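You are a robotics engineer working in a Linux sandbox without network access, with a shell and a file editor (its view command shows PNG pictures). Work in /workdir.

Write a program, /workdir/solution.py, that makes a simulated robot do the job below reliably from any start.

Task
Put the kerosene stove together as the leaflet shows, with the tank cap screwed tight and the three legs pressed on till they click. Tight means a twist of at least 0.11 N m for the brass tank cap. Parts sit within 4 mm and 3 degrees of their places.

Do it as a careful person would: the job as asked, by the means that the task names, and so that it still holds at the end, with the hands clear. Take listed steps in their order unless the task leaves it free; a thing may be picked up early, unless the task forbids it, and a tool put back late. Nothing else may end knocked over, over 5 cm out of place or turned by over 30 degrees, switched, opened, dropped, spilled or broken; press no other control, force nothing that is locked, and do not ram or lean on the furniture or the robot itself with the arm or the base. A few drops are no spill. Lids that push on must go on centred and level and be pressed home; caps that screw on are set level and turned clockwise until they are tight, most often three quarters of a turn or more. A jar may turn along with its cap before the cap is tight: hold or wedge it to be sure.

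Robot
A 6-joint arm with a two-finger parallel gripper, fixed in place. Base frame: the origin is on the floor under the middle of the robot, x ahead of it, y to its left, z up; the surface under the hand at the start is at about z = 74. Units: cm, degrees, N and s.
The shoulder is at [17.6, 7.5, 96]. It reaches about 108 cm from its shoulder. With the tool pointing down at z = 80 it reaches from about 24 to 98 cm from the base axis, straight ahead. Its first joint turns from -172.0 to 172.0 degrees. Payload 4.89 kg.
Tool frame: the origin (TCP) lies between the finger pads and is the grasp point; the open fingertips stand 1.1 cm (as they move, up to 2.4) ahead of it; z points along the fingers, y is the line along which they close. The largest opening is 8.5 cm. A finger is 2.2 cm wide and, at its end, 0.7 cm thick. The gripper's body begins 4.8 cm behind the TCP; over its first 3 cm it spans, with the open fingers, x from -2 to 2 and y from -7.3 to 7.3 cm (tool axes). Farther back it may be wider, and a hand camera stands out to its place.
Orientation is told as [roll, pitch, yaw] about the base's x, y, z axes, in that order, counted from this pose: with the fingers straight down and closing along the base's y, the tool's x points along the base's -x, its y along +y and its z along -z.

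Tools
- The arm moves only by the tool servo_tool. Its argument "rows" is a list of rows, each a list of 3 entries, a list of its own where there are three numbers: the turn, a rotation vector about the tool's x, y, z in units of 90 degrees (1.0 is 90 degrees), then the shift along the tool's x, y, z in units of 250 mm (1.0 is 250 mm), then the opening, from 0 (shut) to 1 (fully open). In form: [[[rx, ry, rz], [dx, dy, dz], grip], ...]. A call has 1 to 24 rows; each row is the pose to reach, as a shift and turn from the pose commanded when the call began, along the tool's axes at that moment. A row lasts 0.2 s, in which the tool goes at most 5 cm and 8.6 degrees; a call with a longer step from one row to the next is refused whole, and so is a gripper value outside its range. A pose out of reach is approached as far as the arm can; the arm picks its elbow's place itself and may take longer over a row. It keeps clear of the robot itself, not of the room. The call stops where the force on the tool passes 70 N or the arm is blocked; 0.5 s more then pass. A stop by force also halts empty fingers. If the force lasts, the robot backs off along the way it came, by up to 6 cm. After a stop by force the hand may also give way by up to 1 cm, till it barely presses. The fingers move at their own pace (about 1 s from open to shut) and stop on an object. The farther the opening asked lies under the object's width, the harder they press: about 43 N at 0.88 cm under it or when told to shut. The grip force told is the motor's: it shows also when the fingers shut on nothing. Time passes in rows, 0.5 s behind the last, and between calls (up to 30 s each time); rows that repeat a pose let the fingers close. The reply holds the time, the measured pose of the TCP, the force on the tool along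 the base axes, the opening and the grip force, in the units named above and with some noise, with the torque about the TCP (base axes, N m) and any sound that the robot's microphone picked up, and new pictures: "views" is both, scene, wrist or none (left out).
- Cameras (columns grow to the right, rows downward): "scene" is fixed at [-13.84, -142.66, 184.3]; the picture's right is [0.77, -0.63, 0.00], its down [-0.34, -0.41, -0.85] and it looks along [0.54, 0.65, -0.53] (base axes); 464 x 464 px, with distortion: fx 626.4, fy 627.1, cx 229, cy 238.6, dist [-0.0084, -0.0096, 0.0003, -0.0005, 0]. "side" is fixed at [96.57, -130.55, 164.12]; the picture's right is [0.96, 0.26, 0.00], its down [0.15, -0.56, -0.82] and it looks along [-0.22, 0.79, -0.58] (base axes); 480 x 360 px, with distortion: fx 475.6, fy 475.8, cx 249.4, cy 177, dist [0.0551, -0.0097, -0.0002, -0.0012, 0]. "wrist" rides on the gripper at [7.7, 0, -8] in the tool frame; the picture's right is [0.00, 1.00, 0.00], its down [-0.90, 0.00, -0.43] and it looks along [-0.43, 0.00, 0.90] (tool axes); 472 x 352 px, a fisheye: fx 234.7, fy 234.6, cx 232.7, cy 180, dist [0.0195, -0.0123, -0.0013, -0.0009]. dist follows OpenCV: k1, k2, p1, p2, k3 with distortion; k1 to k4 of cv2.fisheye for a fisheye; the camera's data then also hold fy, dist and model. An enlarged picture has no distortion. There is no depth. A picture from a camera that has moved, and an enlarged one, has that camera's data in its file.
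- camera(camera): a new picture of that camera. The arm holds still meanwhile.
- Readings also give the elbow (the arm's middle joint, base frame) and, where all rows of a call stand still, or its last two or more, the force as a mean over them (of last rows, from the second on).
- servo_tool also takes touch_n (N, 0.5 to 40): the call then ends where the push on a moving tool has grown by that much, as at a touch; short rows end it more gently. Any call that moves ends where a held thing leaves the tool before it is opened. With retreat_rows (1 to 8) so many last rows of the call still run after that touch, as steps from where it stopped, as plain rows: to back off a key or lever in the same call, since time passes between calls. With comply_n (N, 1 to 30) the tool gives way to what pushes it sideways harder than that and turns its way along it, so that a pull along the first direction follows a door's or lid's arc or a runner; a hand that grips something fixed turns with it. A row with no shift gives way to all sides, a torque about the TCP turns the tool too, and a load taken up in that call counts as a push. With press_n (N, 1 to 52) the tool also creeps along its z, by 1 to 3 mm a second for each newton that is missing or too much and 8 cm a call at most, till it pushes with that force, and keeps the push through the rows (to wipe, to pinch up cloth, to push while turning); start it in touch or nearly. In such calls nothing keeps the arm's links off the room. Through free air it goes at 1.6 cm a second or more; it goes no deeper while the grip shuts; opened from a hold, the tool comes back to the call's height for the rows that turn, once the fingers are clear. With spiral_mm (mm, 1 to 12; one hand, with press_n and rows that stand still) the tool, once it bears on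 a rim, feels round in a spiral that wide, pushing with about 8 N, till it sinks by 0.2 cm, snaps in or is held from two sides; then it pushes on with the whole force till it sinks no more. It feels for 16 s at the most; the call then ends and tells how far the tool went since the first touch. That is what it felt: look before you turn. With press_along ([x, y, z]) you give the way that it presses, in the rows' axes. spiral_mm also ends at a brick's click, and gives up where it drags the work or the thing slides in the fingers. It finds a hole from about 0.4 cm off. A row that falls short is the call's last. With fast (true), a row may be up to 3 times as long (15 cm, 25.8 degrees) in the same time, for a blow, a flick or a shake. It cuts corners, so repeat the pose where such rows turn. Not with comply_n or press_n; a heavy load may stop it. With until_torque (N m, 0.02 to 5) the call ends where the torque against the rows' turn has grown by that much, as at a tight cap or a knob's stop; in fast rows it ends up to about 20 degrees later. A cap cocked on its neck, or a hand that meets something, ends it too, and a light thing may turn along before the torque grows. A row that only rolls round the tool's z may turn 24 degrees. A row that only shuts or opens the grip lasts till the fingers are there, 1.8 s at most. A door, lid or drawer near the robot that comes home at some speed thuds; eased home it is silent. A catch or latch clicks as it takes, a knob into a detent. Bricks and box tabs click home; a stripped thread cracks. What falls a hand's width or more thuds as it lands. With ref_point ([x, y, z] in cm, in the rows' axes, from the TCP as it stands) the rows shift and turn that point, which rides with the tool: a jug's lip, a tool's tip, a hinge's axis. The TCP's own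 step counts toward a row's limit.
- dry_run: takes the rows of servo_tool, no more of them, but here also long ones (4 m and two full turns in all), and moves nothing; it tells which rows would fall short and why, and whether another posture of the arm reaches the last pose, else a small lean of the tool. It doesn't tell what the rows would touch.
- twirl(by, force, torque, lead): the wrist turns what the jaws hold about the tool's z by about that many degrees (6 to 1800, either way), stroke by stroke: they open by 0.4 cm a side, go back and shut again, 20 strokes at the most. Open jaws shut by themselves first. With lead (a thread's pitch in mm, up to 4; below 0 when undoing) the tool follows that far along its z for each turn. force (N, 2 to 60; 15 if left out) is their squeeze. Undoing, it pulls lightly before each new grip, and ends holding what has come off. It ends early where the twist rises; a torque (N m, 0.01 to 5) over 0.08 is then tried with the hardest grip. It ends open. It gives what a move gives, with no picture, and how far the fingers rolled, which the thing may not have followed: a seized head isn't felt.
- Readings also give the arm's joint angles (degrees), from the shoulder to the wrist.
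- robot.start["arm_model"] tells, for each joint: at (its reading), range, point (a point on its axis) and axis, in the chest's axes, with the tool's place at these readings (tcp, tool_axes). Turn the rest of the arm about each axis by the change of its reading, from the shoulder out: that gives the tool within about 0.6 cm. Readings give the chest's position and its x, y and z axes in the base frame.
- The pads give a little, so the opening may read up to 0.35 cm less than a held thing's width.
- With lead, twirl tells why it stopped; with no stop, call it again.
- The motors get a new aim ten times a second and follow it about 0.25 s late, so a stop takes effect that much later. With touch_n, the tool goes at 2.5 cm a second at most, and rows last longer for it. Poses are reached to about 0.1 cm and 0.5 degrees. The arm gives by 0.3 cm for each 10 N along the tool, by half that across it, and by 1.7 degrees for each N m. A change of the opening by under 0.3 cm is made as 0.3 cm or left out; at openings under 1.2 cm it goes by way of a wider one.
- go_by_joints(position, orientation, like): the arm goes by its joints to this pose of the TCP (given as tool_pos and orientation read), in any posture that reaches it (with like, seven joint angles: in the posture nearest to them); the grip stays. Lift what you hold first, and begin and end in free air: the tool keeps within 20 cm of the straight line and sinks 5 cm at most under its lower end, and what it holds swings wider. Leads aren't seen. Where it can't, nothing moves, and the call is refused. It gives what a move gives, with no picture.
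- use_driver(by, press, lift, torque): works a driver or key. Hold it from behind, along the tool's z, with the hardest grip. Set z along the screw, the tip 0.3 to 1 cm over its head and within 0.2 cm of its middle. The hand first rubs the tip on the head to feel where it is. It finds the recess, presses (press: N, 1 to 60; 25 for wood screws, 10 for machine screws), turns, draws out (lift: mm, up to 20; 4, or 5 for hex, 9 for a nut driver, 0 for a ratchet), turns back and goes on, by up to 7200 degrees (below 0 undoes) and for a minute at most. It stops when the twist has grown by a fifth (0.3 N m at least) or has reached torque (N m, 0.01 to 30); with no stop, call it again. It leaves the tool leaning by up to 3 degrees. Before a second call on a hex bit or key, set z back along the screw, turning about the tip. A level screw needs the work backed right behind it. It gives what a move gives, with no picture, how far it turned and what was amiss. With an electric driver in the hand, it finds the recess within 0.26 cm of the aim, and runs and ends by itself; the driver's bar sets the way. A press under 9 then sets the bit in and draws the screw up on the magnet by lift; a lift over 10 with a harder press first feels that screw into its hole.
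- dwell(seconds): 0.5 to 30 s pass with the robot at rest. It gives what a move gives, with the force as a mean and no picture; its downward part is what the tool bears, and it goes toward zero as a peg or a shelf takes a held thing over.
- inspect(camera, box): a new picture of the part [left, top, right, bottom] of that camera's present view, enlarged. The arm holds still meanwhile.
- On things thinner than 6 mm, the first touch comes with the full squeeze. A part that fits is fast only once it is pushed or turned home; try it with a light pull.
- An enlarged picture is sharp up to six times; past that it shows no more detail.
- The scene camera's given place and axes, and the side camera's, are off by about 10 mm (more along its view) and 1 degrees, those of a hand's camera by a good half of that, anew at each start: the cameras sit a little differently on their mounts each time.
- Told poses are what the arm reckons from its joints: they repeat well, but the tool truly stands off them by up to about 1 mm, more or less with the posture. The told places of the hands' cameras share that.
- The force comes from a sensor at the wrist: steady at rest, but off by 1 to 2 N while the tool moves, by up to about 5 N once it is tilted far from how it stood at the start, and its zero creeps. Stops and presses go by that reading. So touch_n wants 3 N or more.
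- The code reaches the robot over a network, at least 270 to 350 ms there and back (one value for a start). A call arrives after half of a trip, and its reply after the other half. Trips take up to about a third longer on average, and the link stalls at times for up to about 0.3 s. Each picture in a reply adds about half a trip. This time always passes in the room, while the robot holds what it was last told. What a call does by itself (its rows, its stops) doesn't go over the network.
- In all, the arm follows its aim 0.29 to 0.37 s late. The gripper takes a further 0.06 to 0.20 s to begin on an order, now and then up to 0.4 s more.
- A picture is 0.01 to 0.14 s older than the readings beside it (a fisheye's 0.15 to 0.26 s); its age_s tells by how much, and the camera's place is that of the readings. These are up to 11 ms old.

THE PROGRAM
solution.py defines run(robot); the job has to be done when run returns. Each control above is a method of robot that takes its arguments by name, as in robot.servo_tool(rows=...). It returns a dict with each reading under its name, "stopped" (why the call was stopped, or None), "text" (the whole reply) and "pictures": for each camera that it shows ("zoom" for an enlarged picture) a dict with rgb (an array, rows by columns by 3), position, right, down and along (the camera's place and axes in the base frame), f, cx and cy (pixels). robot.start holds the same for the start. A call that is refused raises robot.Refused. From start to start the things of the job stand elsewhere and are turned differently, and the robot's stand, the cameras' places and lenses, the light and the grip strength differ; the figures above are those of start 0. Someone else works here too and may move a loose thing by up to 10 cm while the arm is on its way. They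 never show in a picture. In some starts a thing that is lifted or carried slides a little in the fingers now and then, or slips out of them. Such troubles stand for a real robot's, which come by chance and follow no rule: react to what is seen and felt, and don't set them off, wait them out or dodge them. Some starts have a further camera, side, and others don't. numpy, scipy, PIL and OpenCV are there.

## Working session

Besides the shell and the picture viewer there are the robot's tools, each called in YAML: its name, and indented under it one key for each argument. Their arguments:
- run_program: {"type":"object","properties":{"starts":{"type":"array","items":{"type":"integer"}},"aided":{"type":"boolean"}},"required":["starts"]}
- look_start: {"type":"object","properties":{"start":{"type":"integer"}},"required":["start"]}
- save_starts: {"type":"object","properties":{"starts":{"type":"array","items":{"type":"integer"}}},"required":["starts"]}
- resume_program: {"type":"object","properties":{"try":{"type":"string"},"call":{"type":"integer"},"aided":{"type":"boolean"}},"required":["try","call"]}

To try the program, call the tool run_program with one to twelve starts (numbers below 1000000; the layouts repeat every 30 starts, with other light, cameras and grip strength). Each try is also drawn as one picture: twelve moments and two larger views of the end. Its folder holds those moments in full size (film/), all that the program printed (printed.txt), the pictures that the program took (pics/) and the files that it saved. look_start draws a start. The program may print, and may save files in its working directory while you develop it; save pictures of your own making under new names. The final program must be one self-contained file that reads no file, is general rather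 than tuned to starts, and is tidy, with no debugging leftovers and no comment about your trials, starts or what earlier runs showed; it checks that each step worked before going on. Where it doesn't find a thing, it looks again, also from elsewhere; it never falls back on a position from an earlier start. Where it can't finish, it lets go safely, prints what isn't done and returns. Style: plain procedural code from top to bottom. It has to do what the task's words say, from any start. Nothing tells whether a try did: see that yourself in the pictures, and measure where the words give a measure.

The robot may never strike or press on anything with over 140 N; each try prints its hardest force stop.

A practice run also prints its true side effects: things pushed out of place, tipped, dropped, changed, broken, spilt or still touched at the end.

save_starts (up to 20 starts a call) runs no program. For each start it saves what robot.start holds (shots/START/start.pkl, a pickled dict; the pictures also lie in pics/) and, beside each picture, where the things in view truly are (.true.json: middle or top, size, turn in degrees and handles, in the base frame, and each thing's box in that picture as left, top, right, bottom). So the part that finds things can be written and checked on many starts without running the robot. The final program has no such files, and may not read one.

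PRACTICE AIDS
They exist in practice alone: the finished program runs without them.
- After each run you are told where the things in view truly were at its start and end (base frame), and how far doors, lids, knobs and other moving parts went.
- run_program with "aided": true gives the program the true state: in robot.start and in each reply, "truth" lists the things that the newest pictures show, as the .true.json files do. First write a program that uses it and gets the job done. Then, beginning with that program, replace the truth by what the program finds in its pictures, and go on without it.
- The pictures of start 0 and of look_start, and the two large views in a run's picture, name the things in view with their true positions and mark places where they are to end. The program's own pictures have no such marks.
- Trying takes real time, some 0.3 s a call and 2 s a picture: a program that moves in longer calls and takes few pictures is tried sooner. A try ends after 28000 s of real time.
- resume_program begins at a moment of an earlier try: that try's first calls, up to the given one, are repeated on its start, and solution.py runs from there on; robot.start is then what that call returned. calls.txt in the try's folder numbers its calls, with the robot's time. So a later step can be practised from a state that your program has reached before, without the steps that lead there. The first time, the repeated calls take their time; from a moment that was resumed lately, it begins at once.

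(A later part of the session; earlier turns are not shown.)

run_program:
  starts: [11,12,13,14,15,16,17,18,20,21]
  aided: true

```text
start 11: the program ran to its end; ended at 524 s after 278 calls; force stops 0; side effects: none; picture: runs/023_start11/film.png
truly, at the start (base frame, cm): stove tank middle [70.0, -10.0, 79.1], turned -90.0 degrees; narrow flame sleeve middle [49.4, -9.9, 77.3], turned -155.0 degrees; wide flame sleeve middle [53.6, -47.8, 78.1], turned 81.0 degrees; heat jacket middle [74.0, -58.1, 78.9], turned 151.0 degrees; flame spreader middle [49.4, -24.6, 75.1], turned 50.0 degrees; stove top ring middle [73.6, 31.8, 74.8], turned -81.0 degrees; pan support middle [79.0, -33.5, 75.6], turned -45.0 degrees; brass tank cap middle [47.7, 34.5, 74.7], turned 178.0 degrees; stove leg middle [52.0, 17.9, 82.6], turned -119.0 degrees; stove leg middle [49.1, 12.9, 82.6], turned -119.0 degrees; stove leg middle [46.3, 7.8, 82.6], turned -119.0 degrees
truly, at the end (base frame, cm): stove tank middle [70.0, -10.0, 79.1], turned -90.0 degrees; narrow flame sleeve middle [70.0, -10.0, 86.7], turned -125.0 degrees; wide flame sleeve middle [70.0, -9.9, 87.5], turned 144.0 degrees; heat jacket middle [70.0, -9.9, 88.3], turned -146.0 degrees; flame spreader middle [70.0, -10.0, 90.5], turned 92.0 degrees; stove top ring middle [68.2, 27.0, 74.8], turned -87.0 degrees; pan support middle [57.6, -30.8, 75.6], turned -74.0 degrees; brass tank cap middle [49.1, -39.5, 74.7], turned 69.0 degrees; stove leg middle [52.0, 17.9, 82.6], turned -119.0 degrees; stove leg middle [50.7, 35.6, 74.9], turned 22.0 degrees; stove leg middle [80.8, -10.0, 86.2], turned -115.0 degrees
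195 retry the jacket left the fingers
DROP leg 2 over 58 from [-7.72 13.54  9.67] -> (array([-11.46,  13.19,  26.8 ]), 2, 'rolled', 4)
346 retry the cap is no longer where it was seen
DROP cap table 70 from [-14.67 -39.25  18.52] -> (array([-20.86, -29.61,   0.7 ]), 0, 'rolled', 11)
421 retry the top ring is no longer where it was seen
DROP top ring table 83 from [-1.83 36.58 12.67] -> (array([-1.76, 36.89,  0.8 ]), 0, 'rolled', 0)
DROP pan support table 94 from [-16.46 -18.41  10.1 ] -> (array([-12.36, -20.91,   1.6 ]), 0, 'rolled', 5)
522 The stove is put together.
cpu 38 pics 101

start 12: the program ran to its end; ended at 492 s after 248 calls; force stops 0; side effects: none; picture: runs/023_start12/film.png
truly, at the start (base frame, cm): stove tank middle [65.0, 5.0, 79.1], turned -90.0 degrees; narrow flame sleeve middle [54.2, -28.6, 77.3], turned -91.0 degrees; wide flame sleeve middle [43.0, -31.5, 78.1], turned 174.0 degrees; heat jacket middle [71.8, -43.0, 78.9], turned -106.0 degrees; flame spreader middle [38.4, -2.6, 75.1], turned -41.0 degrees; stove top ring middle [75.0, 36.8, 74.8], turned -71.0 degrees; pan support middle [73.8, -19.4, 75.6], turned -37.0 degrees; brass tank cap middle [36.1, 41.0, 74.7], turned -155.0 degrees; stove leg middle [44.3, 33.8, 82.6], turned -58.0 degrees; stove leg middle [47.4, 28.9, 82.6], turned -58.0 degrees; stove leg middle [50.5, 24.0, 82.6], turned -58.0 degrees; peg board middle [47.4, 28.9, 75.4], turned -58.0 degrees
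truly, at the end (base frame, cm): stove tank middle [65.0, 5.0, 79.1], turned -90.0 degrees; narrow flame sleeve middle [65.0, 5.0, 86.7], turned -77.0 degrees; wide flame sleeve middle [65.1, 4.9, 87.5], turned -141.0 degrees; heat jacket middle [65.1, 4.9, 88.3], turned -61.0 degrees; flame spreader middle [65.0, 5.0, 90.5], turned -29.0 degrees; stove top ring middle [62.6, 40.0, 74.8], turned -35.0 degrees; pan support middle [61.7, -38.8, 75.6], turned -80.0 degrees; brass tank cap middle [39.6, -21.7, 74.7], turned 126.0 degrees; stove leg middle [44.3, 33.8, 82.6], turned -58.0 degrees; stove leg middle [58.4, 21.0, 74.9], turned 111.0 degrees; stove leg middle [75.8, 5.0, 86.2], turned 38.0 degrees
DROP leg 2 over 54 from [-8.53 14.45  9.61] -> (array([-6.59, 15.96,  0.9 ]), 89, 'rolled', 2)
DROP cap table 65 from [-23.48 -26.78   8.  ] -> (array([-25.39, -26.74,   0.7 ]), 0, 'rolled', 2)
DROP top ring table 76 from [-2.7  35.19  9.97] -> (array([-2.39, 34.96,  0.8 ]), 0, 'rolled', 0)
DROP pan support table 87 from [ -2.66 -44.17  14.03] -> (array([ -3.29, -43.84,   1.6 ]), 0, 'rolled', 1)
490 The stove is put together.
cpu 34 pics 94

start 13: the program ran to its end; ended at 502 s after 246 calls; force stops 0; side effects: none; picture: runs/023_start13/film.png
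truly, at the start (base frame, cm): stove tank middle [73.6, -12.4, 79.1], turned -101.0 degrees; narrow flame sleeve middle [41.9, -42.1, 77.3], turned -69.0 degrees; wide flame sleeve middle [50.5, -59.7, 78.1], turned -20.0 degrees; heat jacket middle [71.4, -65.3, 78.9], turned 84.0 degrees; flame spreader middle [49.1, -9.1, 75.1], turned -40.0 degrees; stove top ring middle [77.5, 22.0, 74.8], turned 90.0 degrees; pan support middle [75.8, -40.5, 75.6], turned -66.0 degrees; brass tank cap middle [44.5, 1.9, 74.7], turned 81.0 degrees; stove leg middle [59.5, 18.3, 82.6], turned -90.0 degrees; stove leg middle [59.5, 12.5, 82.6], turned -90.0 degrees; stove leg middle [59.5, 6.7, 82.6], turned -90.0 degrees; peg board middle [59.5, 12.5, 75.4], turned -90.0 degrees
truly, at the end (base frame, cm): stove tank middle [73.6, -12.4, 79.1], turned -101.0 degrees; narrow flame sleeve middle [73.5, -12.4, 86.7], turned -9.0 degrees; wide flame sleeve middle [73.7, -12.5, 87.5], turned 40.0 degrees; heat jacket middle [73.6, -12.5, 88.3], turned 161.0 degrees; flame spreader middle [73.4, -12.4, 90.5], turned -14.0 degrees; stove top ring middle [54.1, -22.4, 77.6], turned 33.0 degrees; pan support middle [56.5, -1.4, 76.3], turned -63.0 degrees; brass tank cap middle [48.9, -48.3, 74.8], turned 92.0 degrees; stove leg middle [59.5, 18.3, 82.6], turned -90.0 degrees; stove leg middle [75.8, 2.1, 74.9], turned 98.0 degrees; stove leg middle [88.1, -9.1, 74.9], turned 11.0 degrees; peg board middle [59.5, 12.5, 75.4], turned -90.0 degrees
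DROP leg 1 over 45 from [15.2  -2.83  9.5 ] -> (array([14.6,  3.4,  0.9]), 89, 'rolled', 6)
DROP cap table 56 from [-30.46 -30.92  15.37] -> (array([-24.6, -35.8,   0.8]), 180, 'rolled', 8)
DROP leg 2 over 67 from [-5.38 15.47  9.6 ] -> (array([ 2.3, 14.6,  0.9]), 89, 'rolled', 8)
DROP top ring table 78 from [-20.69  -6.45  24.19] -> (array([-19.4,  -9.9,   3.6]), 13, 'rolled', 4)
DROP pan support table 89 from [-25.49  10.58  16.3 ] -> (array([-17. ,  11.1,   2.3]), 5, 'rolled', 9)
500 The stove is put together.
cpu 34 pics 96

start 14: the program ran to its end; ended at 534 s after 279 calls; force stops 0; side effects: none; picture: runs/023_start14/film.png
truly, at the start (base frame, cm): stove tank middle [66.9, -1.1, 79.1], turned -90.0 degrees; narrow flame sleeve middle [51.8, -28.9, 77.3], turned -173.0 degrees; wide flame sleeve middle [59.0, -55.8, 78.1], turned 6.0 degrees; heat jacket middle [77.6, -53.1, 78.9], turned 74.0 degrees; flame spreader middle [45.5, -7.4, 75.1], turned -13.0 degrees; stove top ring middle [72.9, 37.2, 74.8], turned 7.0 degrees; pan support middle [72.6, -29.3, 75.6], turned -50.0 degrees; brass tank cap middle [42.3, 15.9, 74.7], turned 166.0 degrees; stove leg middle [52.5, 29.6, 82.6], turned -90.0 degrees; stove leg middle [52.5, 23.8, 82.6], turned -90.0 degrees; stove leg middle [52.4, 18.0, 82.6], turned -90.0 degrees; peg board middle [52.5, 23.8, 75.4], turned -90.0 degrees
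truly, at the end (base frame, cm): stove tank middle [66.9, -1.1, 79.1], turned -90.0 degrees; narrow flame sleeve middle [66.9, -1.1, 86.7], turned -128.0 degrees; wide flame sleeve middle [66.9, -1.1, 87.5], turned 66.0 degrees; heat jacket middle [66.9, -1.1, 88.3], turned 118.0 degrees; flame spreader middle [67.0, -1.2, 90.5], turned 14.0 degrees; stove top ring middle [66.9, -1.1, 93.0], turned 30.0 degrees; pan support middle [67.8, -6.7, 95.2], turned -86.0 degrees; brass tank cap middle [61.4, -45.4, 74.8], turned -12.0 degrees; stove leg middle [61.5, -10.5, 86.2], turned -45.0 degrees; stove leg middle [61.5, 8.2, 86.2], turned 134.0 degrees; stove leg middle [77.7, -1.1, 86.2], turned -116.0 degrees
DROP pan support over 81 from [ 1.21 -5.89 22.39] -> (array([ 0.89, -5.65, 21.2 ]), 10, 'rolled', 0)
DROP cap table 92 from [-10.97 -39.47  11.81] -> (array([ -5.51, -44.35,   0.8 ]), 180, 'rolled', 7)
532 The stove is put together.
cpu 37 pics 99

start 15: the program ran to its end; ended at 571 s after 277 calls; force stops 0; side effects: none; picture: runs/023_start15/film.png
truly, at the start (base frame, cm): stove tank middle [75.0, 0.0, 79.1], turned -90.0 degrees; narrow flame sleeve middle [53.7, -39.6, 77.3], turned 52.0 degrees; wide flame sleeve middle [69.7, -44.0, 78.1], turned -102.0 degrees; heat jacket middle [91.1, -48.7, 78.9], turned 88.0 degrees; flame spreader middle [55.8, -26.7, 75.1], turned -20.0 degrees; stove top ring middle [83.0, 29.0, 74.8], turned -70.0 degrees; pan support middle [84.0, -23.5, 75.6], turned -45.0 degrees; brass tank cap middle [57.3, 13.5, 74.7], turned 127.0 degrees; stove leg middle [64.5, 33.3, 82.6], turned -90.0 degrees; stove leg middle [64.5, 27.5, 82.6], turned -90.0 degrees; stove leg middle [64.5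, 21.7, 82.6], turned -90.0 degrees; peg board middle [64.5, 27.5, 75.4], turned -90.0 degrees
truly, at the end (base frame, cm): stove tank middle [75.0, 0.0, 79.1], turned -90.0 degrees; narrow flame sleeve middle [75.0, 0.0, 86.7], turned 98.0 degrees; wide flame sleeve middle [75.0, 0.0, 87.5], turned -55.0 degrees; heat jacket middle [74.9, -0.1, 88.3], turned -153.0 degrees; flame spreader middle [75.0, -0.1, 90.5], turned 15.0 degrees; stove top ring middle [78.6, 9.8, 85.6], turned -65.0 degrees; pan support middle [61.7, -30.7, 75.6], turned -76.0 degrees; brass tank cap middle [65.4, -45.1, 74.7], turned 115.0 degrees; stove leg middle [69.6, -9.3, 86.2], turned -45.0 degrees; stove leg middle [69.6, 9.4, 86.2], turned 134.0 degrees; stove leg middle [85.8, 0.0, 86.2], turned -115.0 degrees
DROP top ring over 71 from [ 2.2   7.71 21.7 ] -> (array([ 3.48,  9.8 , 11.6 ]), 67, 'rolled', 2)
DROP cap table 82 from [-19.46 -36.31  18.82] -> (array([ -9.72, -45.1 ,   0.7 ]), 0, 'rolled', 13)
DROP pan support table 93 from [-17.69 -27.7   12.66] -> (array([-13.42, -30.7 ,   1.6 ]), 0, 'rolled', 5)
569 The stove is put together.
cpu 36 pics 100

start 16: the program ran to its end; ended at 502 s after 256 calls; force stops 0; side effects: none; picture: runs/023_start16/film.png
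truly, at the start (base frame, cm): stove tank middle [73.0, -3.3, 79.1], turned -86.0 degrees; narrow flame sleeve middle [59.3, -39.7, 77.3], turned -101.0 degrees; wide flame sleeve middle [62.3, -58.0, 78.1], turned -47.0 degrees; heat jacket middle [82.3, -50.2, 78.9], turned -91.0 degrees; flame spreader middle [53.5, -2.4, 75.1], turned -177.0 degrees; stove top ring middle [84.1, 34.8, 74.8], turned 167.0 degrees; pan support middle [79.0, -28.5, 75.6], turned -45.0 degrees; brass tank cap middle [44.7, 9.7, 74.7], turned 108.0 degrees; stove leg middle [59.5, 28.3, 82.6], turned -90.0 degrees; stove leg middle [59.5, 22.5, 82.6], turned -90.0 degrees; stove leg middle [59.5, 16.7, 82.6], turned -90.0 degrees; peg board middle [59.5, 22.5, 75.4], turned -90.0 degrees
truly, at the end (base frame, cm): stove tank middle [73.0, -3.3, 79.1], turned -86.0 degrees; narrow flame sleeve middle [73.0, -3.4, 86.7], turned -56.0 degrees; wide flame sleeve middle [73.0, -3.3, 87.5], turned 15.0 degrees; heat jacket middle [72.9, -3.4, 88.3], turned -28.0 degrees; flame spreader middle [73.0, -3.4, 90.5], turned -166.0 degrees; stove top ring middle [77.2, 7.0, 85.3], turned 155.0 degrees; pan support middle [75.3, -48.1, 75.6], turned -68.0 degrees; brass tank cap middle [51.6, -18.0, 74.7], turned 101.0 degrees; stove leg middle [68.2, -13.0, 86.2], turned -41.0 degrees; stove leg middle [67.0, 5.6, 86.2], turned 139.0 degrees; stove leg middle [83.8, -2.6, 86.2], turned -112.0 degrees
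DROP top ring over 71 from [ 2.81  9.6  21.7 ] -> (array([ 4.18, 10.26, 11.3 ]), 63, 'rolled', 2)
446 skip cap the cap left the fingers
DROP pan support table 86 from [ -5.05 -33.93  21.13] -> (array([  2.28, -44.84,   1.6 ]), 0, 'rolled', 13)
499 The stove is put together.
cpu 38 pics 93

start 17: the program ran to its end; ended at 529 s after 264 calls; force stops 0; side effects: none; picture: runs/023_start17/film.png
truly, at the start (base frame, cm): stove tank middle [70.0, 5.0, 79.1], turned -90.0 degrees; narrow flame sleeve middle [60.2, -16.0, 77.3], turned 173.0 degrees; wide flame sleeve middle [50.8, -32.1, 78.1], turned 0.0 degrees; heat jacket middle [72.5, -43.9, 78.9], turned -171.0 degrees; flame spreader middle [51.3, -3.7, 75.1], turned 178.0 degrees; stove top ring middle [75.1, 35.7, 74.8], turned -75.0 degrees; pan support middle [79.0, -18.5, 75.6], turned -45.0 degrees; brass tank cap middle [55.6, 45.9, 74.7], turned -125.0 degrees; stove leg middle [44.7, 32.8, 82.6], turned -58.0 degrees; stove leg middle [47.7, 27.8, 82.6], turned -58.0 degrees; stove leg middle [50.8, 22.9, 82.6], turned -58.0 degrees; peg board middle [47.7, 27.8, 75.4], turned -58.0 degrees
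truly, at the end (base frame, cm): 
DROP pan support over 77 from [  4.08 -10.49  22.36] -> (array([  4.11, -10.42,  23.9 ]), 0, 'rolled', 0)
DROP cap table 88 from [ -7.85 -33.49  21.43] -> (array([-14.29,  40.98,   0.7 ]), 0, 'rolled', 75)
526 The stove is put together.
cpu 36 pics 95

start 18: the program ran to its end; ended at 492 s after 251 calls; force stops 0; side effects: none; picture: runs/023_start18/film.png
truly, at the start (base frame, cm): stove tank middle [65.0, -10.0, 79.1], turned -90.0 degrees; narrow flame sleeve middle [53.8, -39.7, 77.3], turned 136.0 degrees; wide flame sleeve middle [67.7, -57.3, 78.1], turned 36.0 degrees; heat jacket middle [84.7, -58.5, 78.9], turned 95.0 degrees; flame spreader middle [42.0, -7.3, 75.1], turned -41.0 degrees; stove top ring middle [74.1, 20.6, 74.8], turned -71.0 degrees; pan support middle [74.0, -33.5, 75.6], turned -45.0 degrees; brass tank cap middle [38.7, 3.2, 74.7], turned -134.0 degrees; stove leg middle [54.5, 23.3, 82.6], turned -90.0 degrees; stove leg middle [54.5, 17.5, 82.6], turned -90.0 degrees; stove leg middle [54.5, 11.7, 82.6], turned -90.0 degrees
truly, at the end (base frame, cm): stove tank middle [65.0, -10.0, 79.1], turned -90.0 degrees; narrow flame sleeve middle [65.0, -10.0, 86.7], turned -179.0 degrees; wide flame sleeve middle [65.0, -10.0, 87.5], turned 97.0 degrees; heat jacket middle [65.0, -10.0, 88.3], turned -137.0 degrees; flame spreader middle [65.1, -10.0, 90.5], turned -15.0 degrees; stove top ring middle [54.8, -34.6, 75.8], turned -96.0 degrees; pan support middle [77.1, 22.3, 75.6], turned -34.0 degrees; brass tank cap middle [46.4, -9.8, 74.8], turned -124.0 degrees; stove leg middle [54.5, 23.3, 82.6], turned -90.0 degrees; stove leg middle [54.4, -34.3,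 74.8], turned -102.0 degrees; stove leg middle [79.4, -16.2, 74.9], turned 174.0 degrees; peg board middle [54.5, 17.5, 75.4], turned -90.0 degrees; stove leaflet middle [95.7, -12.0, 87.3], turned -89.0 degrees
DROP leg 1 over 45 from [14.53  0.08  9.59] -> (array([14.37, -6.23,  0.9 ]), 89, 'rolled', 6)
DROP cap over 56 from [-15.2   -2.77  10.39] -> (array([-18.63,   0.17,   0.8 ]), 180, 'rolled', 5)
DROP leg 2 table 67 from [-15.14 -18.93   8.71] -> (array([ -9.63, -23.13,   0.9 ]), 89, 'rolled', 7)
DROP top ring table 78 from [ -6.81 -24.31  16.17] -> (array([ -8.63, -25.63,   3.  ]), 9, 'rolled', 2)
DROP pan support table 89 from [ 4.03 30.1  18.12] -> (array([12.07, 32.27,  1.6 ]), 0, 'rolled', 8)
490 The stove is put together.
cpu 36 pics 96

start 20: the program ran to its end; ended at 561 s after 284 calls; force stops 0; side effects: none; picture: runs/023_start20/film.png
truly, at the start (base frame, cm): stove tank middle [70.0, 0.0, 79.1], turned -90.0 degrees; narrow flame sleeve middle [45.8, -21.0, 77.3], turned -81.0 degrees; wide flame sleeve middle [53.6, -49.6, 78.1], turned 174.0 degrees; heat jacket middle [76.4, -50.7, 78.9], turned -106.0 degrees; flame spreader middle [49.8, 3.9, 75.1], turned -115.0 degrees; stove top ring middle [78.5, 32.9, 74.8], turned -72.0 degrees; pan support middle [79.0, -23.5, 75.6], turned -45.0 degrees; brass tank cap middle [56.1, 39.3, 74.7], turned 69.0 degrees; stove leg middle [43.6, 26.4, 82.6], turned -61.0 degrees; stove leg middle [46.4, 21.4, 82.6], turned -61.0 degrees; stove leg middle [49.2, 16.3, 82.6], turned -61.0 degrees
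truly, at the end (base frame, cm): stove tank middle [70.0, -0.1, 79.1], turned -90.0 degrees; narrow flame sleeve middle [70.1, 0.0, 86.7], turned -36.0 degrees; wide flame sleeve middle [70.1, -0.2, 87.5], turned -126.0 degrees; heat jacket middle [69.9, -0.2, 88.3], turned -61.0 degrees; flame spreader middle [70.0, 0.0, 90.5], turned -104.0 degrees; stove top ring middle [73.5, 13.0, 84.5], turned -71.0 degrees; pan support middle [52.2, -31.4, 75.6], turned -79.0 degrees; brass tank cap middle [53.5, 0.4, 74.8], turned -17.0 degrees; stove leg middle [64.6, -9.5, 86.2], turned -30.0 degrees; stove leg middle [64.5, 9.2, 86.2], turned -76.0 degrees; stove leg middle [80.8, 0.0, 86.2], turned 35.0 degrees
156 retry the wide sleeve is no longer where it was seen
DROP top ring over 73 from [ 3.15 12.18 21.78] -> (array([ 3.44, 12.87, 10.5 ]), 55, 'rolled', 1)
DROP cap over 84 from [-15.76  -2.9   10.4 ] -> (array([-16.56,   0.27,   0.8 ]), 180, 'rolled', 3)
DROP pan support table 95 from [-17.65 -31.74   7.84] -> (array([-17.86, -31.53,   1.6 ]), 0, 'rolled', 0)
559 The stove is put together.
cpu 36 pics 102

start 21: the program ran to its end; ended at 488 s after 250 calls; force stops 0; side effects: kompor jacket was dropped, not set down; kompor outer was dropped, not set down; kompor ring was dropped, not set down; picture: runs/023_start21/film.png
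truly, at the start (base frame, cm): stove tank middle [70.1, 8.1, 79.1], turned -92.0 degrees; narrow flame sleeve middle [51.5, -22.8, 77.3], turned -113.0 degrees; wide flame sleeve middle [64.8, -44.3, 78.1], turned 177.0 degrees; heat jacket middle [83.7, -44.3, 78.9], turned -68.0 degrees; flame spreader middle [49.8, -6.3, 75.1], turned -43.0 degrees; stove top ring middle [86.4, 44.7, 74.8], turned 25.0 degrees; pan support middle [75.0, -20.2, 75.6], turned -39.0 degrees; brass tank cap middle [66.6, 49.4, 74.7], turned 67.0 degrees; stove leg middle [51.2, 39.3, 82.6], turned -82.0 degrees; stove leg middle [52.0, 33.6, 82.6], turned -82.0 degrees; stove leg middle [52.8, 27.8, 82.6], turned -82.0 degrees
truly, at the end (base frame, cm): stove tank middle [70.1, 8.1, 79.1], turned -92.0 degrees; narrow flame sleeve middle [70.0, 8.1, 86.7], turned -64.0 degrees; wide flame sleeve middle [70.8, -42.0, 79.1], turned 117.0 degrees; heat jacket middle [50.6, -41.1, 80.3], turned 103.0 degrees; flame spreader middle [70.0, 8.2, 90.5], turned -29.0 degrees; stove top ring middle [53.6, -3.4, 79.5], turned 61.0 degrees; pan support middle [73.3, -18.0, 75.6], turned -61.0 degrees; brass tank cap middle [56.0, 5.3, 74.7], turned 44.0 degrees; stove leg middle [51.2, 39.3, 82.6], turned -82.0 degrees; stove leg middle [46.8, -13.3, 74.9], turned 157.0 degrees; stove leg middle [41.1, -1.5, 74.9], turned -149.0 degrees; stove leaflet middle [100.3, 3.9, 87.3], turned -90.0 degrees
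DROP wide sleeve over 29 from [ -0.93 -10.11  19.9 ] -> (array([  0.77, -50.13,   5.1 ]), 90, 'rolled', 40)
DROP cap over 40 from [-14.97  -2.19  10.39] -> (array([-14.03,  -2.83,   0.7 ]), 0, 'rolled', 1)
DROP jacket table 51 from [ -8.63 -22.88  21.62] -> (array([-22.93, -33.43,   6.3 ]), 90, 'rolled', 18)
DROP leg 1 table 62 from [-20.31 -14.52   9.9 ] -> (array([-25.73,  -9.53,   0.9 ]), 89, 'rolled', 7)
DROP leg 2 table 73 from [-20.24 -14.42   9.54] -> (array([-25.03, -19.63,   0.9 ]), 89, 'rolled', 7)
DROP top ring table 84 from [-17.64  -7.79  27.73] -> (array([-16.43, -11.53,   5.5 ]), 15, 'rolled', 4)
DROP pan support table 95 from [  3.11 -26.47  11.29] -> (array([  3.27, -26.13,   1.6 ]), 0, 'rolled', 0)
485 The stove is put together.
cpu 32 pics 102
```

```bash
cd /workdir; ls; ls dev; ls runs | tail -30; wc -l dev/core.py; sed -n 1,330p dev/core.py
```

```text
dev
pics
runs
shots
solution.py
start0
a1.py
all_scene.png
all_side.png
all_wrist.png
an.py
col.py
core.py
core_021.py
drop1.py
e1.py
e10.py
e11.py
e2.py
e3.py
e4.py
e5.py
e6.py
e7.py
e8.py
e9.py
geo.py
he25.npy
he25b.npy
lay.py
lib0.py
lib1.py
m1.py
m2.py
m3.py
m4.py
m5.py
o.txt
o0.txt
o1.txt
ov.py
ov2.py
sh.py
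sheet.py
summ.py
summ.txt
summ2.py
t.png
t1.png
t2.png
ts.py
tsurvey.py
tt.py
tv.py
v.py
wrap.py
019_start0
019_start19
019_start3
019_start8
020_start0
020_start19
020_start3
020_start8
021_start0
021_start19
021_start3
021_start8
022_start1
022_start10
022_start2
022_start4
022_start5
022_start6
022_start7
022_start9
023_start11
023_start12
023_start13
023_start14
023_start15
023_start16
023_start17
023_start18
023_start20
023_start21
1207 dev/core.py
"""Puts the kerosene stove together, guided by the wrist camera and by touch.

Each part has a model of tubes, boxes and painted circles. Parts are found by colour and outline, and their poses are
measured by fitting the model's edges to the picture: on the table, in the fingers and on the stove.
Lengths are in cm, angles in degrees. A part's origin is the middle of its foot.
"""
from types import SimpleNamespace as Record

import cv2
import numpy as np
from scipy import ndimage
from scipy.spatial.transform import Rotation

TABLE = 74.0
TABLE_MIDDLE, TABLE_REACH = np.array([70.0, -5.0, TABLE]), (41, 75)
UP = np.array([0.0, 0.0, 1.0])
FINGERS_DOWN = np.diag([-1.0, 1.0, -1.0])
SHOULDER = np.array([6.0, 0.0, 96.0])
FULL_OPENING = 8.5
LONGEST_STRETCH = 80.3
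OFFSETS = np.arange(-20, 20.1, 0.5)
LEGS = ['leg 1', 'leg 2', 'leg 3']
ORDER = ['cap', 'narrow sleeve', 'spreader', 'wide sleeve', 'jacket', *LEGS, 'top ring', 'pan support']

state = Record()


class Retry(Exception):
    """The present step went wrong and has to begin again."""


class Unfinished(Exception):
    """The job cannot go on."""


# ---------------------------------------------------------------- geometry

def rot(vector):
    return Rotation.from_rotvec(vector, degrees=True).as_matrix()


def rotvec(matrix):
    return Rotation.from_matrix(matrix).as_rotvec(degrees=True)


def spin(angle):
    return rot([0, 0, angle])


def heading(angle):
    return np.array([np.cos(np.radians(angle)), np.sin(np.radians(angle)), 0])


def wrap(angle, period=360):
    return (angle + period / 2) % period - period / 2


def length(vector):
    return float(np.linalg.norm(vector))


def bearing(point):
    return np.degrees(np.arctan2(point[1] - SHOULDER[1], point[0] - SHOULDER[0]))


def lean_of(direction, upright=UP):
    """The rotation vector that takes upright to direction."""
    axis = np.cross(upright, direction)
    return axis * np.degrees(np.arctan2(length(axis), upright @ direction)) / max(length(axis), 1e-9)


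def yaw_of(axes):
    return np.degrees(np.arctan2(axes[1, 0] - axes[0, 1], axes[0, 0] + axes[1, 1]))


def tilt_of(thing):
    return length(lean_of(thing.axes[:, 2]))


def around(radius, angles):
    return [tuple(radius * heading(angle)[:2]) for angle in angles]


def circle(radius, z, x=0, y=0):
    """Points on a level circle, and their outward directions."""
    count = int(min(10 + 22 * radius, 120))
    angles = (np.arange(count) + 0.5) * 2 * np.pi / count
    outward = np.c_[np.cos(angles), np.sin(angles), np.zeros(count)]
    return [x, y, z] + radius * outward, outward


# ---------------------------------------------------------------- models of the parts

def model(tubes=(), marks=(), boxes=(), bulk=(), **facts):
    """tubes and bulk: (inner, outer, low, high[, x, y]); marks: (radius, z[, x, y]); boxes: (middle, half sizes).

    Edge points carry their tangent and the normals of the two faces that meet there.
    """
    tubes, bulk = (np.array([(*tube, 0, 0)[:6] for tube in some]).reshape(-1, 6) for some in (tubes, [*tubes, *bulk]))
    edges = []
    for inner, outer, low, high, x, y in tubes:
        for radius, side in [(outer, 1), (inner, -1)] if inner else [(outer, 1)]:
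            points, outward = circle(radius, low, x, y)
            tangents = np.cross(UP, outward)
            edges.append((points, tangents, side * outward, -UP))
            edges.append((points + (high - low) * UP, tangents, -UP if inner else outward, UP))
    for mark in marks:
        points, outward = circle(*mark)
        edges.append((points, np.cross(UP, outward), UP, -UP))
    for middle, half in boxes:
        for axis in range(3):
            along, a, b = np.roll(np.diag(half), axis, 0)
            steps = np.linspace(-0.95, 0.95, int(5 * along.sum()) + 1)[:, None]
            for p, q in ((a, b), (a, -b), (-a, b), (-a, -b)):
                edges.append((middle + p + q + steps * along, along / along.sum(), p, q))
    return Record(tubes=tubes, bulk=bulk, edges=np.hstack([np.broadcast_arrays(*edge) for edge in edges]),
                  height=bulk[:, 3].max(), radius=(bulk[:, 1] + np.hypot(*bulk[:, 4:].T)).max(), **facts)


STUDS = around(10.8, (0, 120, 240))
NECK = around(10.4, [190])[0]
PEGS = [(x, 0, 1.4) for x in (-5.8, 0, 5.8)]

# period: the turn after which a part looks the same (0 if round). skin: circles (radius, z) that show its colour.
# rims: circles that show as edges from afar.
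MODELS = {
    'tank': model(
        tubes=[(0, 12.48, 0, 4.5), (0, 6.83, 9.45, 10.2), (0, 1.0, 5, 7.3, *NECK)],
        marks=[(3.89, 10.15), (2.96, 10.2), (0.75, 7.65, *NECK)] + [(0.28, 6.55, *p) for p in STUDS]
        + [(0.28, 10.4, *p) for p in around(4.2, range(18, 360, 36))],
        bulk=[(0, 2, 5, 8, *around(12, [145])[0])],
        period=360, colour='green', skin=[(10, 5), (11.7, 4)], rims=[(6.83, 10.2), (3.89, 10.2), (2.96, 10.2)]),
    'cap': model(
        tubes=[(0, 1.44, 0.05, 1.48)],
        period=0, colour='brass', skin=[(0.4, 1.4), (1, 0.8)], rims=[(1.44, 1.4), (1.44, 0)]),
    'narrow sleeve': model(
        tubes=[(3.27, 3.58, 0, 6.6)],
        period=0, colour='brown', skin=[(3.4, 6.6), (3.4, 3)], rims=[(3.58, 6.6), (3.27, 6.6)]),
    'spreader': model(
        tubes=[(0, 3.67, 0.63, 0.8), (0, 0.68, 0.8, 2.05)],
        marks=[(0.26, 0.8, *p) for p in around(2.13, range(0, 360, 45))],
        period=45, colour='speck', skin=[(2.13, 0.8)], rims=[(3.67, 0.7)]),
    'wide sleeve': model(
        tubes=[(4.77, 5.08, 0, 8.2)],
        period=0, colour='grey', skin=[(4.9, 6), (4.9, 2)], rims=[(4.77, 8.2), (5, 0)]),
    'jacket': model(
        tubes=[(5.97, 6.28, 0, 9.8)],
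        period=0, colour='blue', skin=[(6.1, 9), (6.1, 3)], rims=[(6.28, 9.8), (6.1, 0)]),
    'board': model(
        boxes=[([0, 0, 0.68], [8.48, 2.98, 0.68])], bulk=[(0, 3.6, 0, 1.4, x, 0) for x in (-6, -2, 2, 6)],
        period=180, colour='wood', skin=[(1.2, 1.3), (2.5, 1.3), (5, 1.3), (8, 1.3)], rims=[]),
    'leg': model(
        tubes=[(0, 0.725, 0, 13.1), (0, 0.94, 13.1, 13.2), (0, 0.39, 13.2, 14.2)],
        period=0, colour=None, skin=[], rims=[]),
    'top ring': model(
        tubes=[(7.03, 12.2, 0, 0.3), (6.78, 7.03, 0, 1.7)], marks=[(0.565, 0.15, *p) for p in STUDS],
        period=120, colour='green', skin=[(8, 0.3), (11.5, 0.3)], rims=[(12.2, 0.3), (6.78, 0)]),
    'pan support': model(
        tubes=[(7.26, 7.95, 0, 0.53)], boxes=[([0, 0, 2.5], [9.3, 0.16, 0.66]), ([0, 0, 2.5], [0.16, 9.3, 0.66])],
        bulk=[(0, 9.3, 0, 3.2)],
        period=90, colour='black', skin=[(7.6, 0.4)], rims=[(7.95, 0.5), (7.26, 0)]),
}

# Lowest and highest (brightness, red / green, blue / green) with the table top taken as white,
# and the share of a part's skin that usually shows the colour.
COLOURS = {
    'green': ((0.1, 0, 0.3), (1.2, 0.7, 0.95), 0.85),
    'blue': ((0.05, 0, 1.3), (1.2, 1.1, 9), 0.85),
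    'brass': ((0.25, 0.9, 0), (2, 1.8, 0.52), 0.85),
    'wood': ((0.25, 1.28, 0.48), (1, 1.8, 0.8), 0.4),
    'brown': ((0.05, 1.1, 0.5), (0.8, 1.9, 0.95), 0.85),
    'grey': ((0.1, 0.88, 0.88), (0.8, 1.08, 1.17), 0.75),
    'speck': ((0, 0.8, 0.8), (0.8, 1.15, 1.25), 0.25),
    'black': ((0, 0.8, 0.65), (0.45, 1.25, 1.2), 0.8),
    'table': ((0.4, 0.9, 0.85), (3, 1.1, 1.15), 1),
}


def handling(wall, tip, width, approach, release, seat, lead):
    """wall: radius of the wall that is pinched (0: gripped across the middle); tip: fingertips' height over the foot;
    width, approach, release: openings; seat: the foot's height over the table when fitted; lead: the height over the
    seat from which the part is lined up.
    """
    return Record(wall=wall, tip=tip, width=width, approach=approach, release=release, seat=seat, lead=lead)


HANDLING = {
    'cap': handling(0, 0.32, 2.88, 5.0, 5.0, 6.85, 3.5),
    'narrow sleeve': handling(0, 3.0, 7.16, 8.5, 8.5, 9.4, 2.5),
    'spreader': handling(0, 1.03, 1.35, 4.0, 3.5, 15.4, 2.5),
    'wide sleeve': handling(4.94, 6.85, 0.35, 2.4, 1.6, 9.4, 2.5),
    'jacket': handling(6.14, 8.35, 0.35, 2.4, 1.6, 9.4, 2.5),
    'leg': handling(0, 8.7, 1.6, 4.0, 4.0, 5.1, 4.5),
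    'top ring': handling(6.85, 0.55, 0.3, 1.8, 1.4, 18.2, 2.5),
    'pan support': handling(0, 0.6, 2.69, 4.5, 4.0, 18.5, 2.5),
}


def new_thing(name, pos, axes=np.eye(3)):
    kind = name.rstrip(' 123')
    return Record(name=name, kind=kind, model=MODELS[kind], handling=HANDLING.get(kind),
                  pos=np.array(pos, float), axes=axes, fitted=name == 'tank')


def others(name):
    return [thing for thing in state.things.values() if thing.name != name]


def stove():
    return [thing for thing in state.things.values() if thing.fitted]


def corners_of(thing):
    """Points that span the room a thing takes."""
    rings = [circle(outer, z, x, y)[0][::3] for _, outer, low, high, x, y in thing.model.bulk for z in (low, high)]
    return thing.pos + np.vstack(rings) @ thing.axes.T


def pillars(thing):
    """Upright cylinders (x, y, radius, bottom, top) that cover a thing."""
    _, outer, low, high, x, y = thing.model.bulk.T
    middles = thing.pos + np.c_[x, y, (low + high) / 2] @ thing.axes.T
    slant = length(thing.axes[:2, 2])
    half = abs(thing.axes[2, 2]) * (high - low) / 2 + slant * outer
    return np.c_[middles[:, :2], outer + slant * (high - low) / 2, middles[:, 2] - half, middles[:, 2] + half]


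def shift_things(things, shift, turn=np.eye(3), pivot=np.zeros(3)):
    for thing in things:
        thing.pos, thing.axes = pivot + turn @ (thing.pos - pivot) + shift, turn @ thing.axes


# ---------------------------------------------------------------- pictures

def make_view(picture):
    left, _, right = np.linalg.svd(np.array([picture['right'], picture['down'], picture['along']]).T)
    return Record(image=cv2.GaussianBlur(picture['rgb'].astype(np.float32), (0, 0), 0.7),
                  place=np.array(picture['position'], float), axes=left @ right,
                  focal=np.array([picture['f'], picture.get('fy', picture['f'])]),
                  middle=np.array([picture['cx'], picture['cy']]),
                  fisheye=picture['dist'] if picture.get('model') == 'fisheye' else None,
                  hand_pos=state.pos, hand_axes=state.axes, opening=state.reply['opening'], tints={})


def eye_of(view):
    """The camera's place, corrected by how it was found to sit on its mount."""
    return view.place + view.axes @ state.mount[:3]


def project(view, points):
    local = (points - eye_of(view)) @ (view.axes @ rot(state.mount[3:]))
    if view.fisheye is None:
        scale = 1 / np.maximum(local[..., 2], 0.5)
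    else:
        off_axis = np.hypot(local[..., 0], local[..., 1]) + 1e-9
        angle = np.minimum(np.arctan2(off_axis, local[..., 2]), 1.3)
        scale = angle * np.polyval([*view.fisheye[::-1], 1], angle ** 2) / off_axis
    return local[..., :2] * scale[..., None] * view.focal + view.middle


def sample(image, pixels):
    """The image's values at a list or a grid of pixels; zero outside it."""
    values = cv2.remap(image, pixels.astype(np.float32).reshape(len(pixels), -1, 2), None, cv2.INTER_LINEAR)
    return values.reshape(pixels.shape[:-1] + image.shape[2:])


def fingertip(opening):
    """How far the fingertips stand ahead of the TCP."""
    return 2.43 - 1.29 * (opening / FULL_OPENING) ** 2


def cover(mask, view, points):
    pixels = np.clip(project(view, points), -3000, 3000).round().astype(np.int32)
    cv2.fillConvexPoly(mask, cv2.convexHull(pixels), 0)


def clear_mask(view):
    """One where the picture shows the room, zero on the gripper and outside the lens."""
    mask = np.ones(view.image.shape[:2], np.uint8)
    if view.fisheye is not None:
        mask = cv2.circle(0 * mask, [int(c) for c in view.middle], int(1.03 * view.focal[0]), 1, -1)
    gap, tip = view.opening / 2, fingertip(view.opening)
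    finger = 1.1, [(gap + 0.1, tip - 0.2), (gap + 0.7, tip - 0.2), (gap + 0.1, tip - 5), (gap + 2, tip - 5)]
    linkage = 1.5, [(gap + 0.5, tip - 4.8), (gap + 2.8, tip - 4.6), (7.3, -6), (7.3, -9), (gap / 3 + 0.6, -7)]
    palm = 3.6, [(0, -6.3), (5, -6.3), (0, -10), (5, -10)]
    for side in (1, -1):
        for depth, profile in (finger, linkage, palm):
            points = np.array([(x, side * y, z) for y, z in profile for x in (-depth, depth)])
            cover(mask, view, view.hand_pos + points @ view.hand_axes.T)
    return cv2.erode(mask, np.ones((5, 5), np.uint8), borderValue=0)


def hidden(points, eye, thing, margin):
    """Which points lie behind the thing's tubes, grown by margin. A thing's own points take a margin below zero."""
    start, end = (points - thing.pos) @ thing.axes, (eye - thing.pos) @ thing.axes
    ray = (end - start)[:, None]
    inner, outer, low, high = thing.model.tubes[:, :4].T
    flat = start[:, None, :2] - thing.model.tubes[:, 4:]
    levels = (np.array([low - margin, high + margin])[:, None] - start[:, 2:]) / (ray[..., 2] + 1e-9)
    first, last = np.clip(np.sort(levels, 0), 0, 1)
    nearest = np.clip(-(flat * ray[..., :2]).sum(2) / ((ray[..., :2] ** 2).sum(2) + 1e-9), first, last)
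    radii = np.linalg.norm(flat + np.array([nearest, first, last])[..., None] * ray[..., :2], axis=3)
    crossed = (last > first) & (radii[0] < outer + margin) & (radii.max(0) > inner - margin)
    sunk_in = (first == 0) & (radii[1] < outer + margin) & (radii[1] > inner - margin)
    return (crossed & ~(sunk_in & (margin < 0))).any(1)


def in_sight(points, view, mask, things):
    """Which points are covered neither by the gripper nor by these things."""
    seen = sample(mask, project(view, points)) > 0
    for other in things:
        seen &= ~hidden(points, eye_of(view), other, 0.1)
    return seen


def tint(view, colour):
    """One where the picture has this colour. A speck is a small dark spot on a bright ground."""
    if colour not in view.tints:
        pixels = view.image[::4, ::4].reshape(-1, 3)
        pale = pixels[(pixels.min(1) > 0.65 * pixels.max(1)) & (pixels.max(1) > 70)]
        rgb = view.image / (np.median(pale, 0) if len(pale) > 50 else 170) + 0.02
        brightness = rgb.mean(2)
        if colour == 'speck':
            ground = cv2.morphologyEx(brightness, cv2.MORPH_CLOSE, np.ones((11, 11)))
            brightness = np.where(ground > 0.55, brightness / ground, 1)
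        traits = np.dstack([brightness, rgb[..., 0] / rgb[..., 1], rgb[..., 2] / rgb[..., 1]])
        low, high, _ = COLOURS[colour]
        view.tints[colour] = ((traits >= low) & (traits <= high)).all(2).astype(np.float32)
    return view.tints[colour]
```

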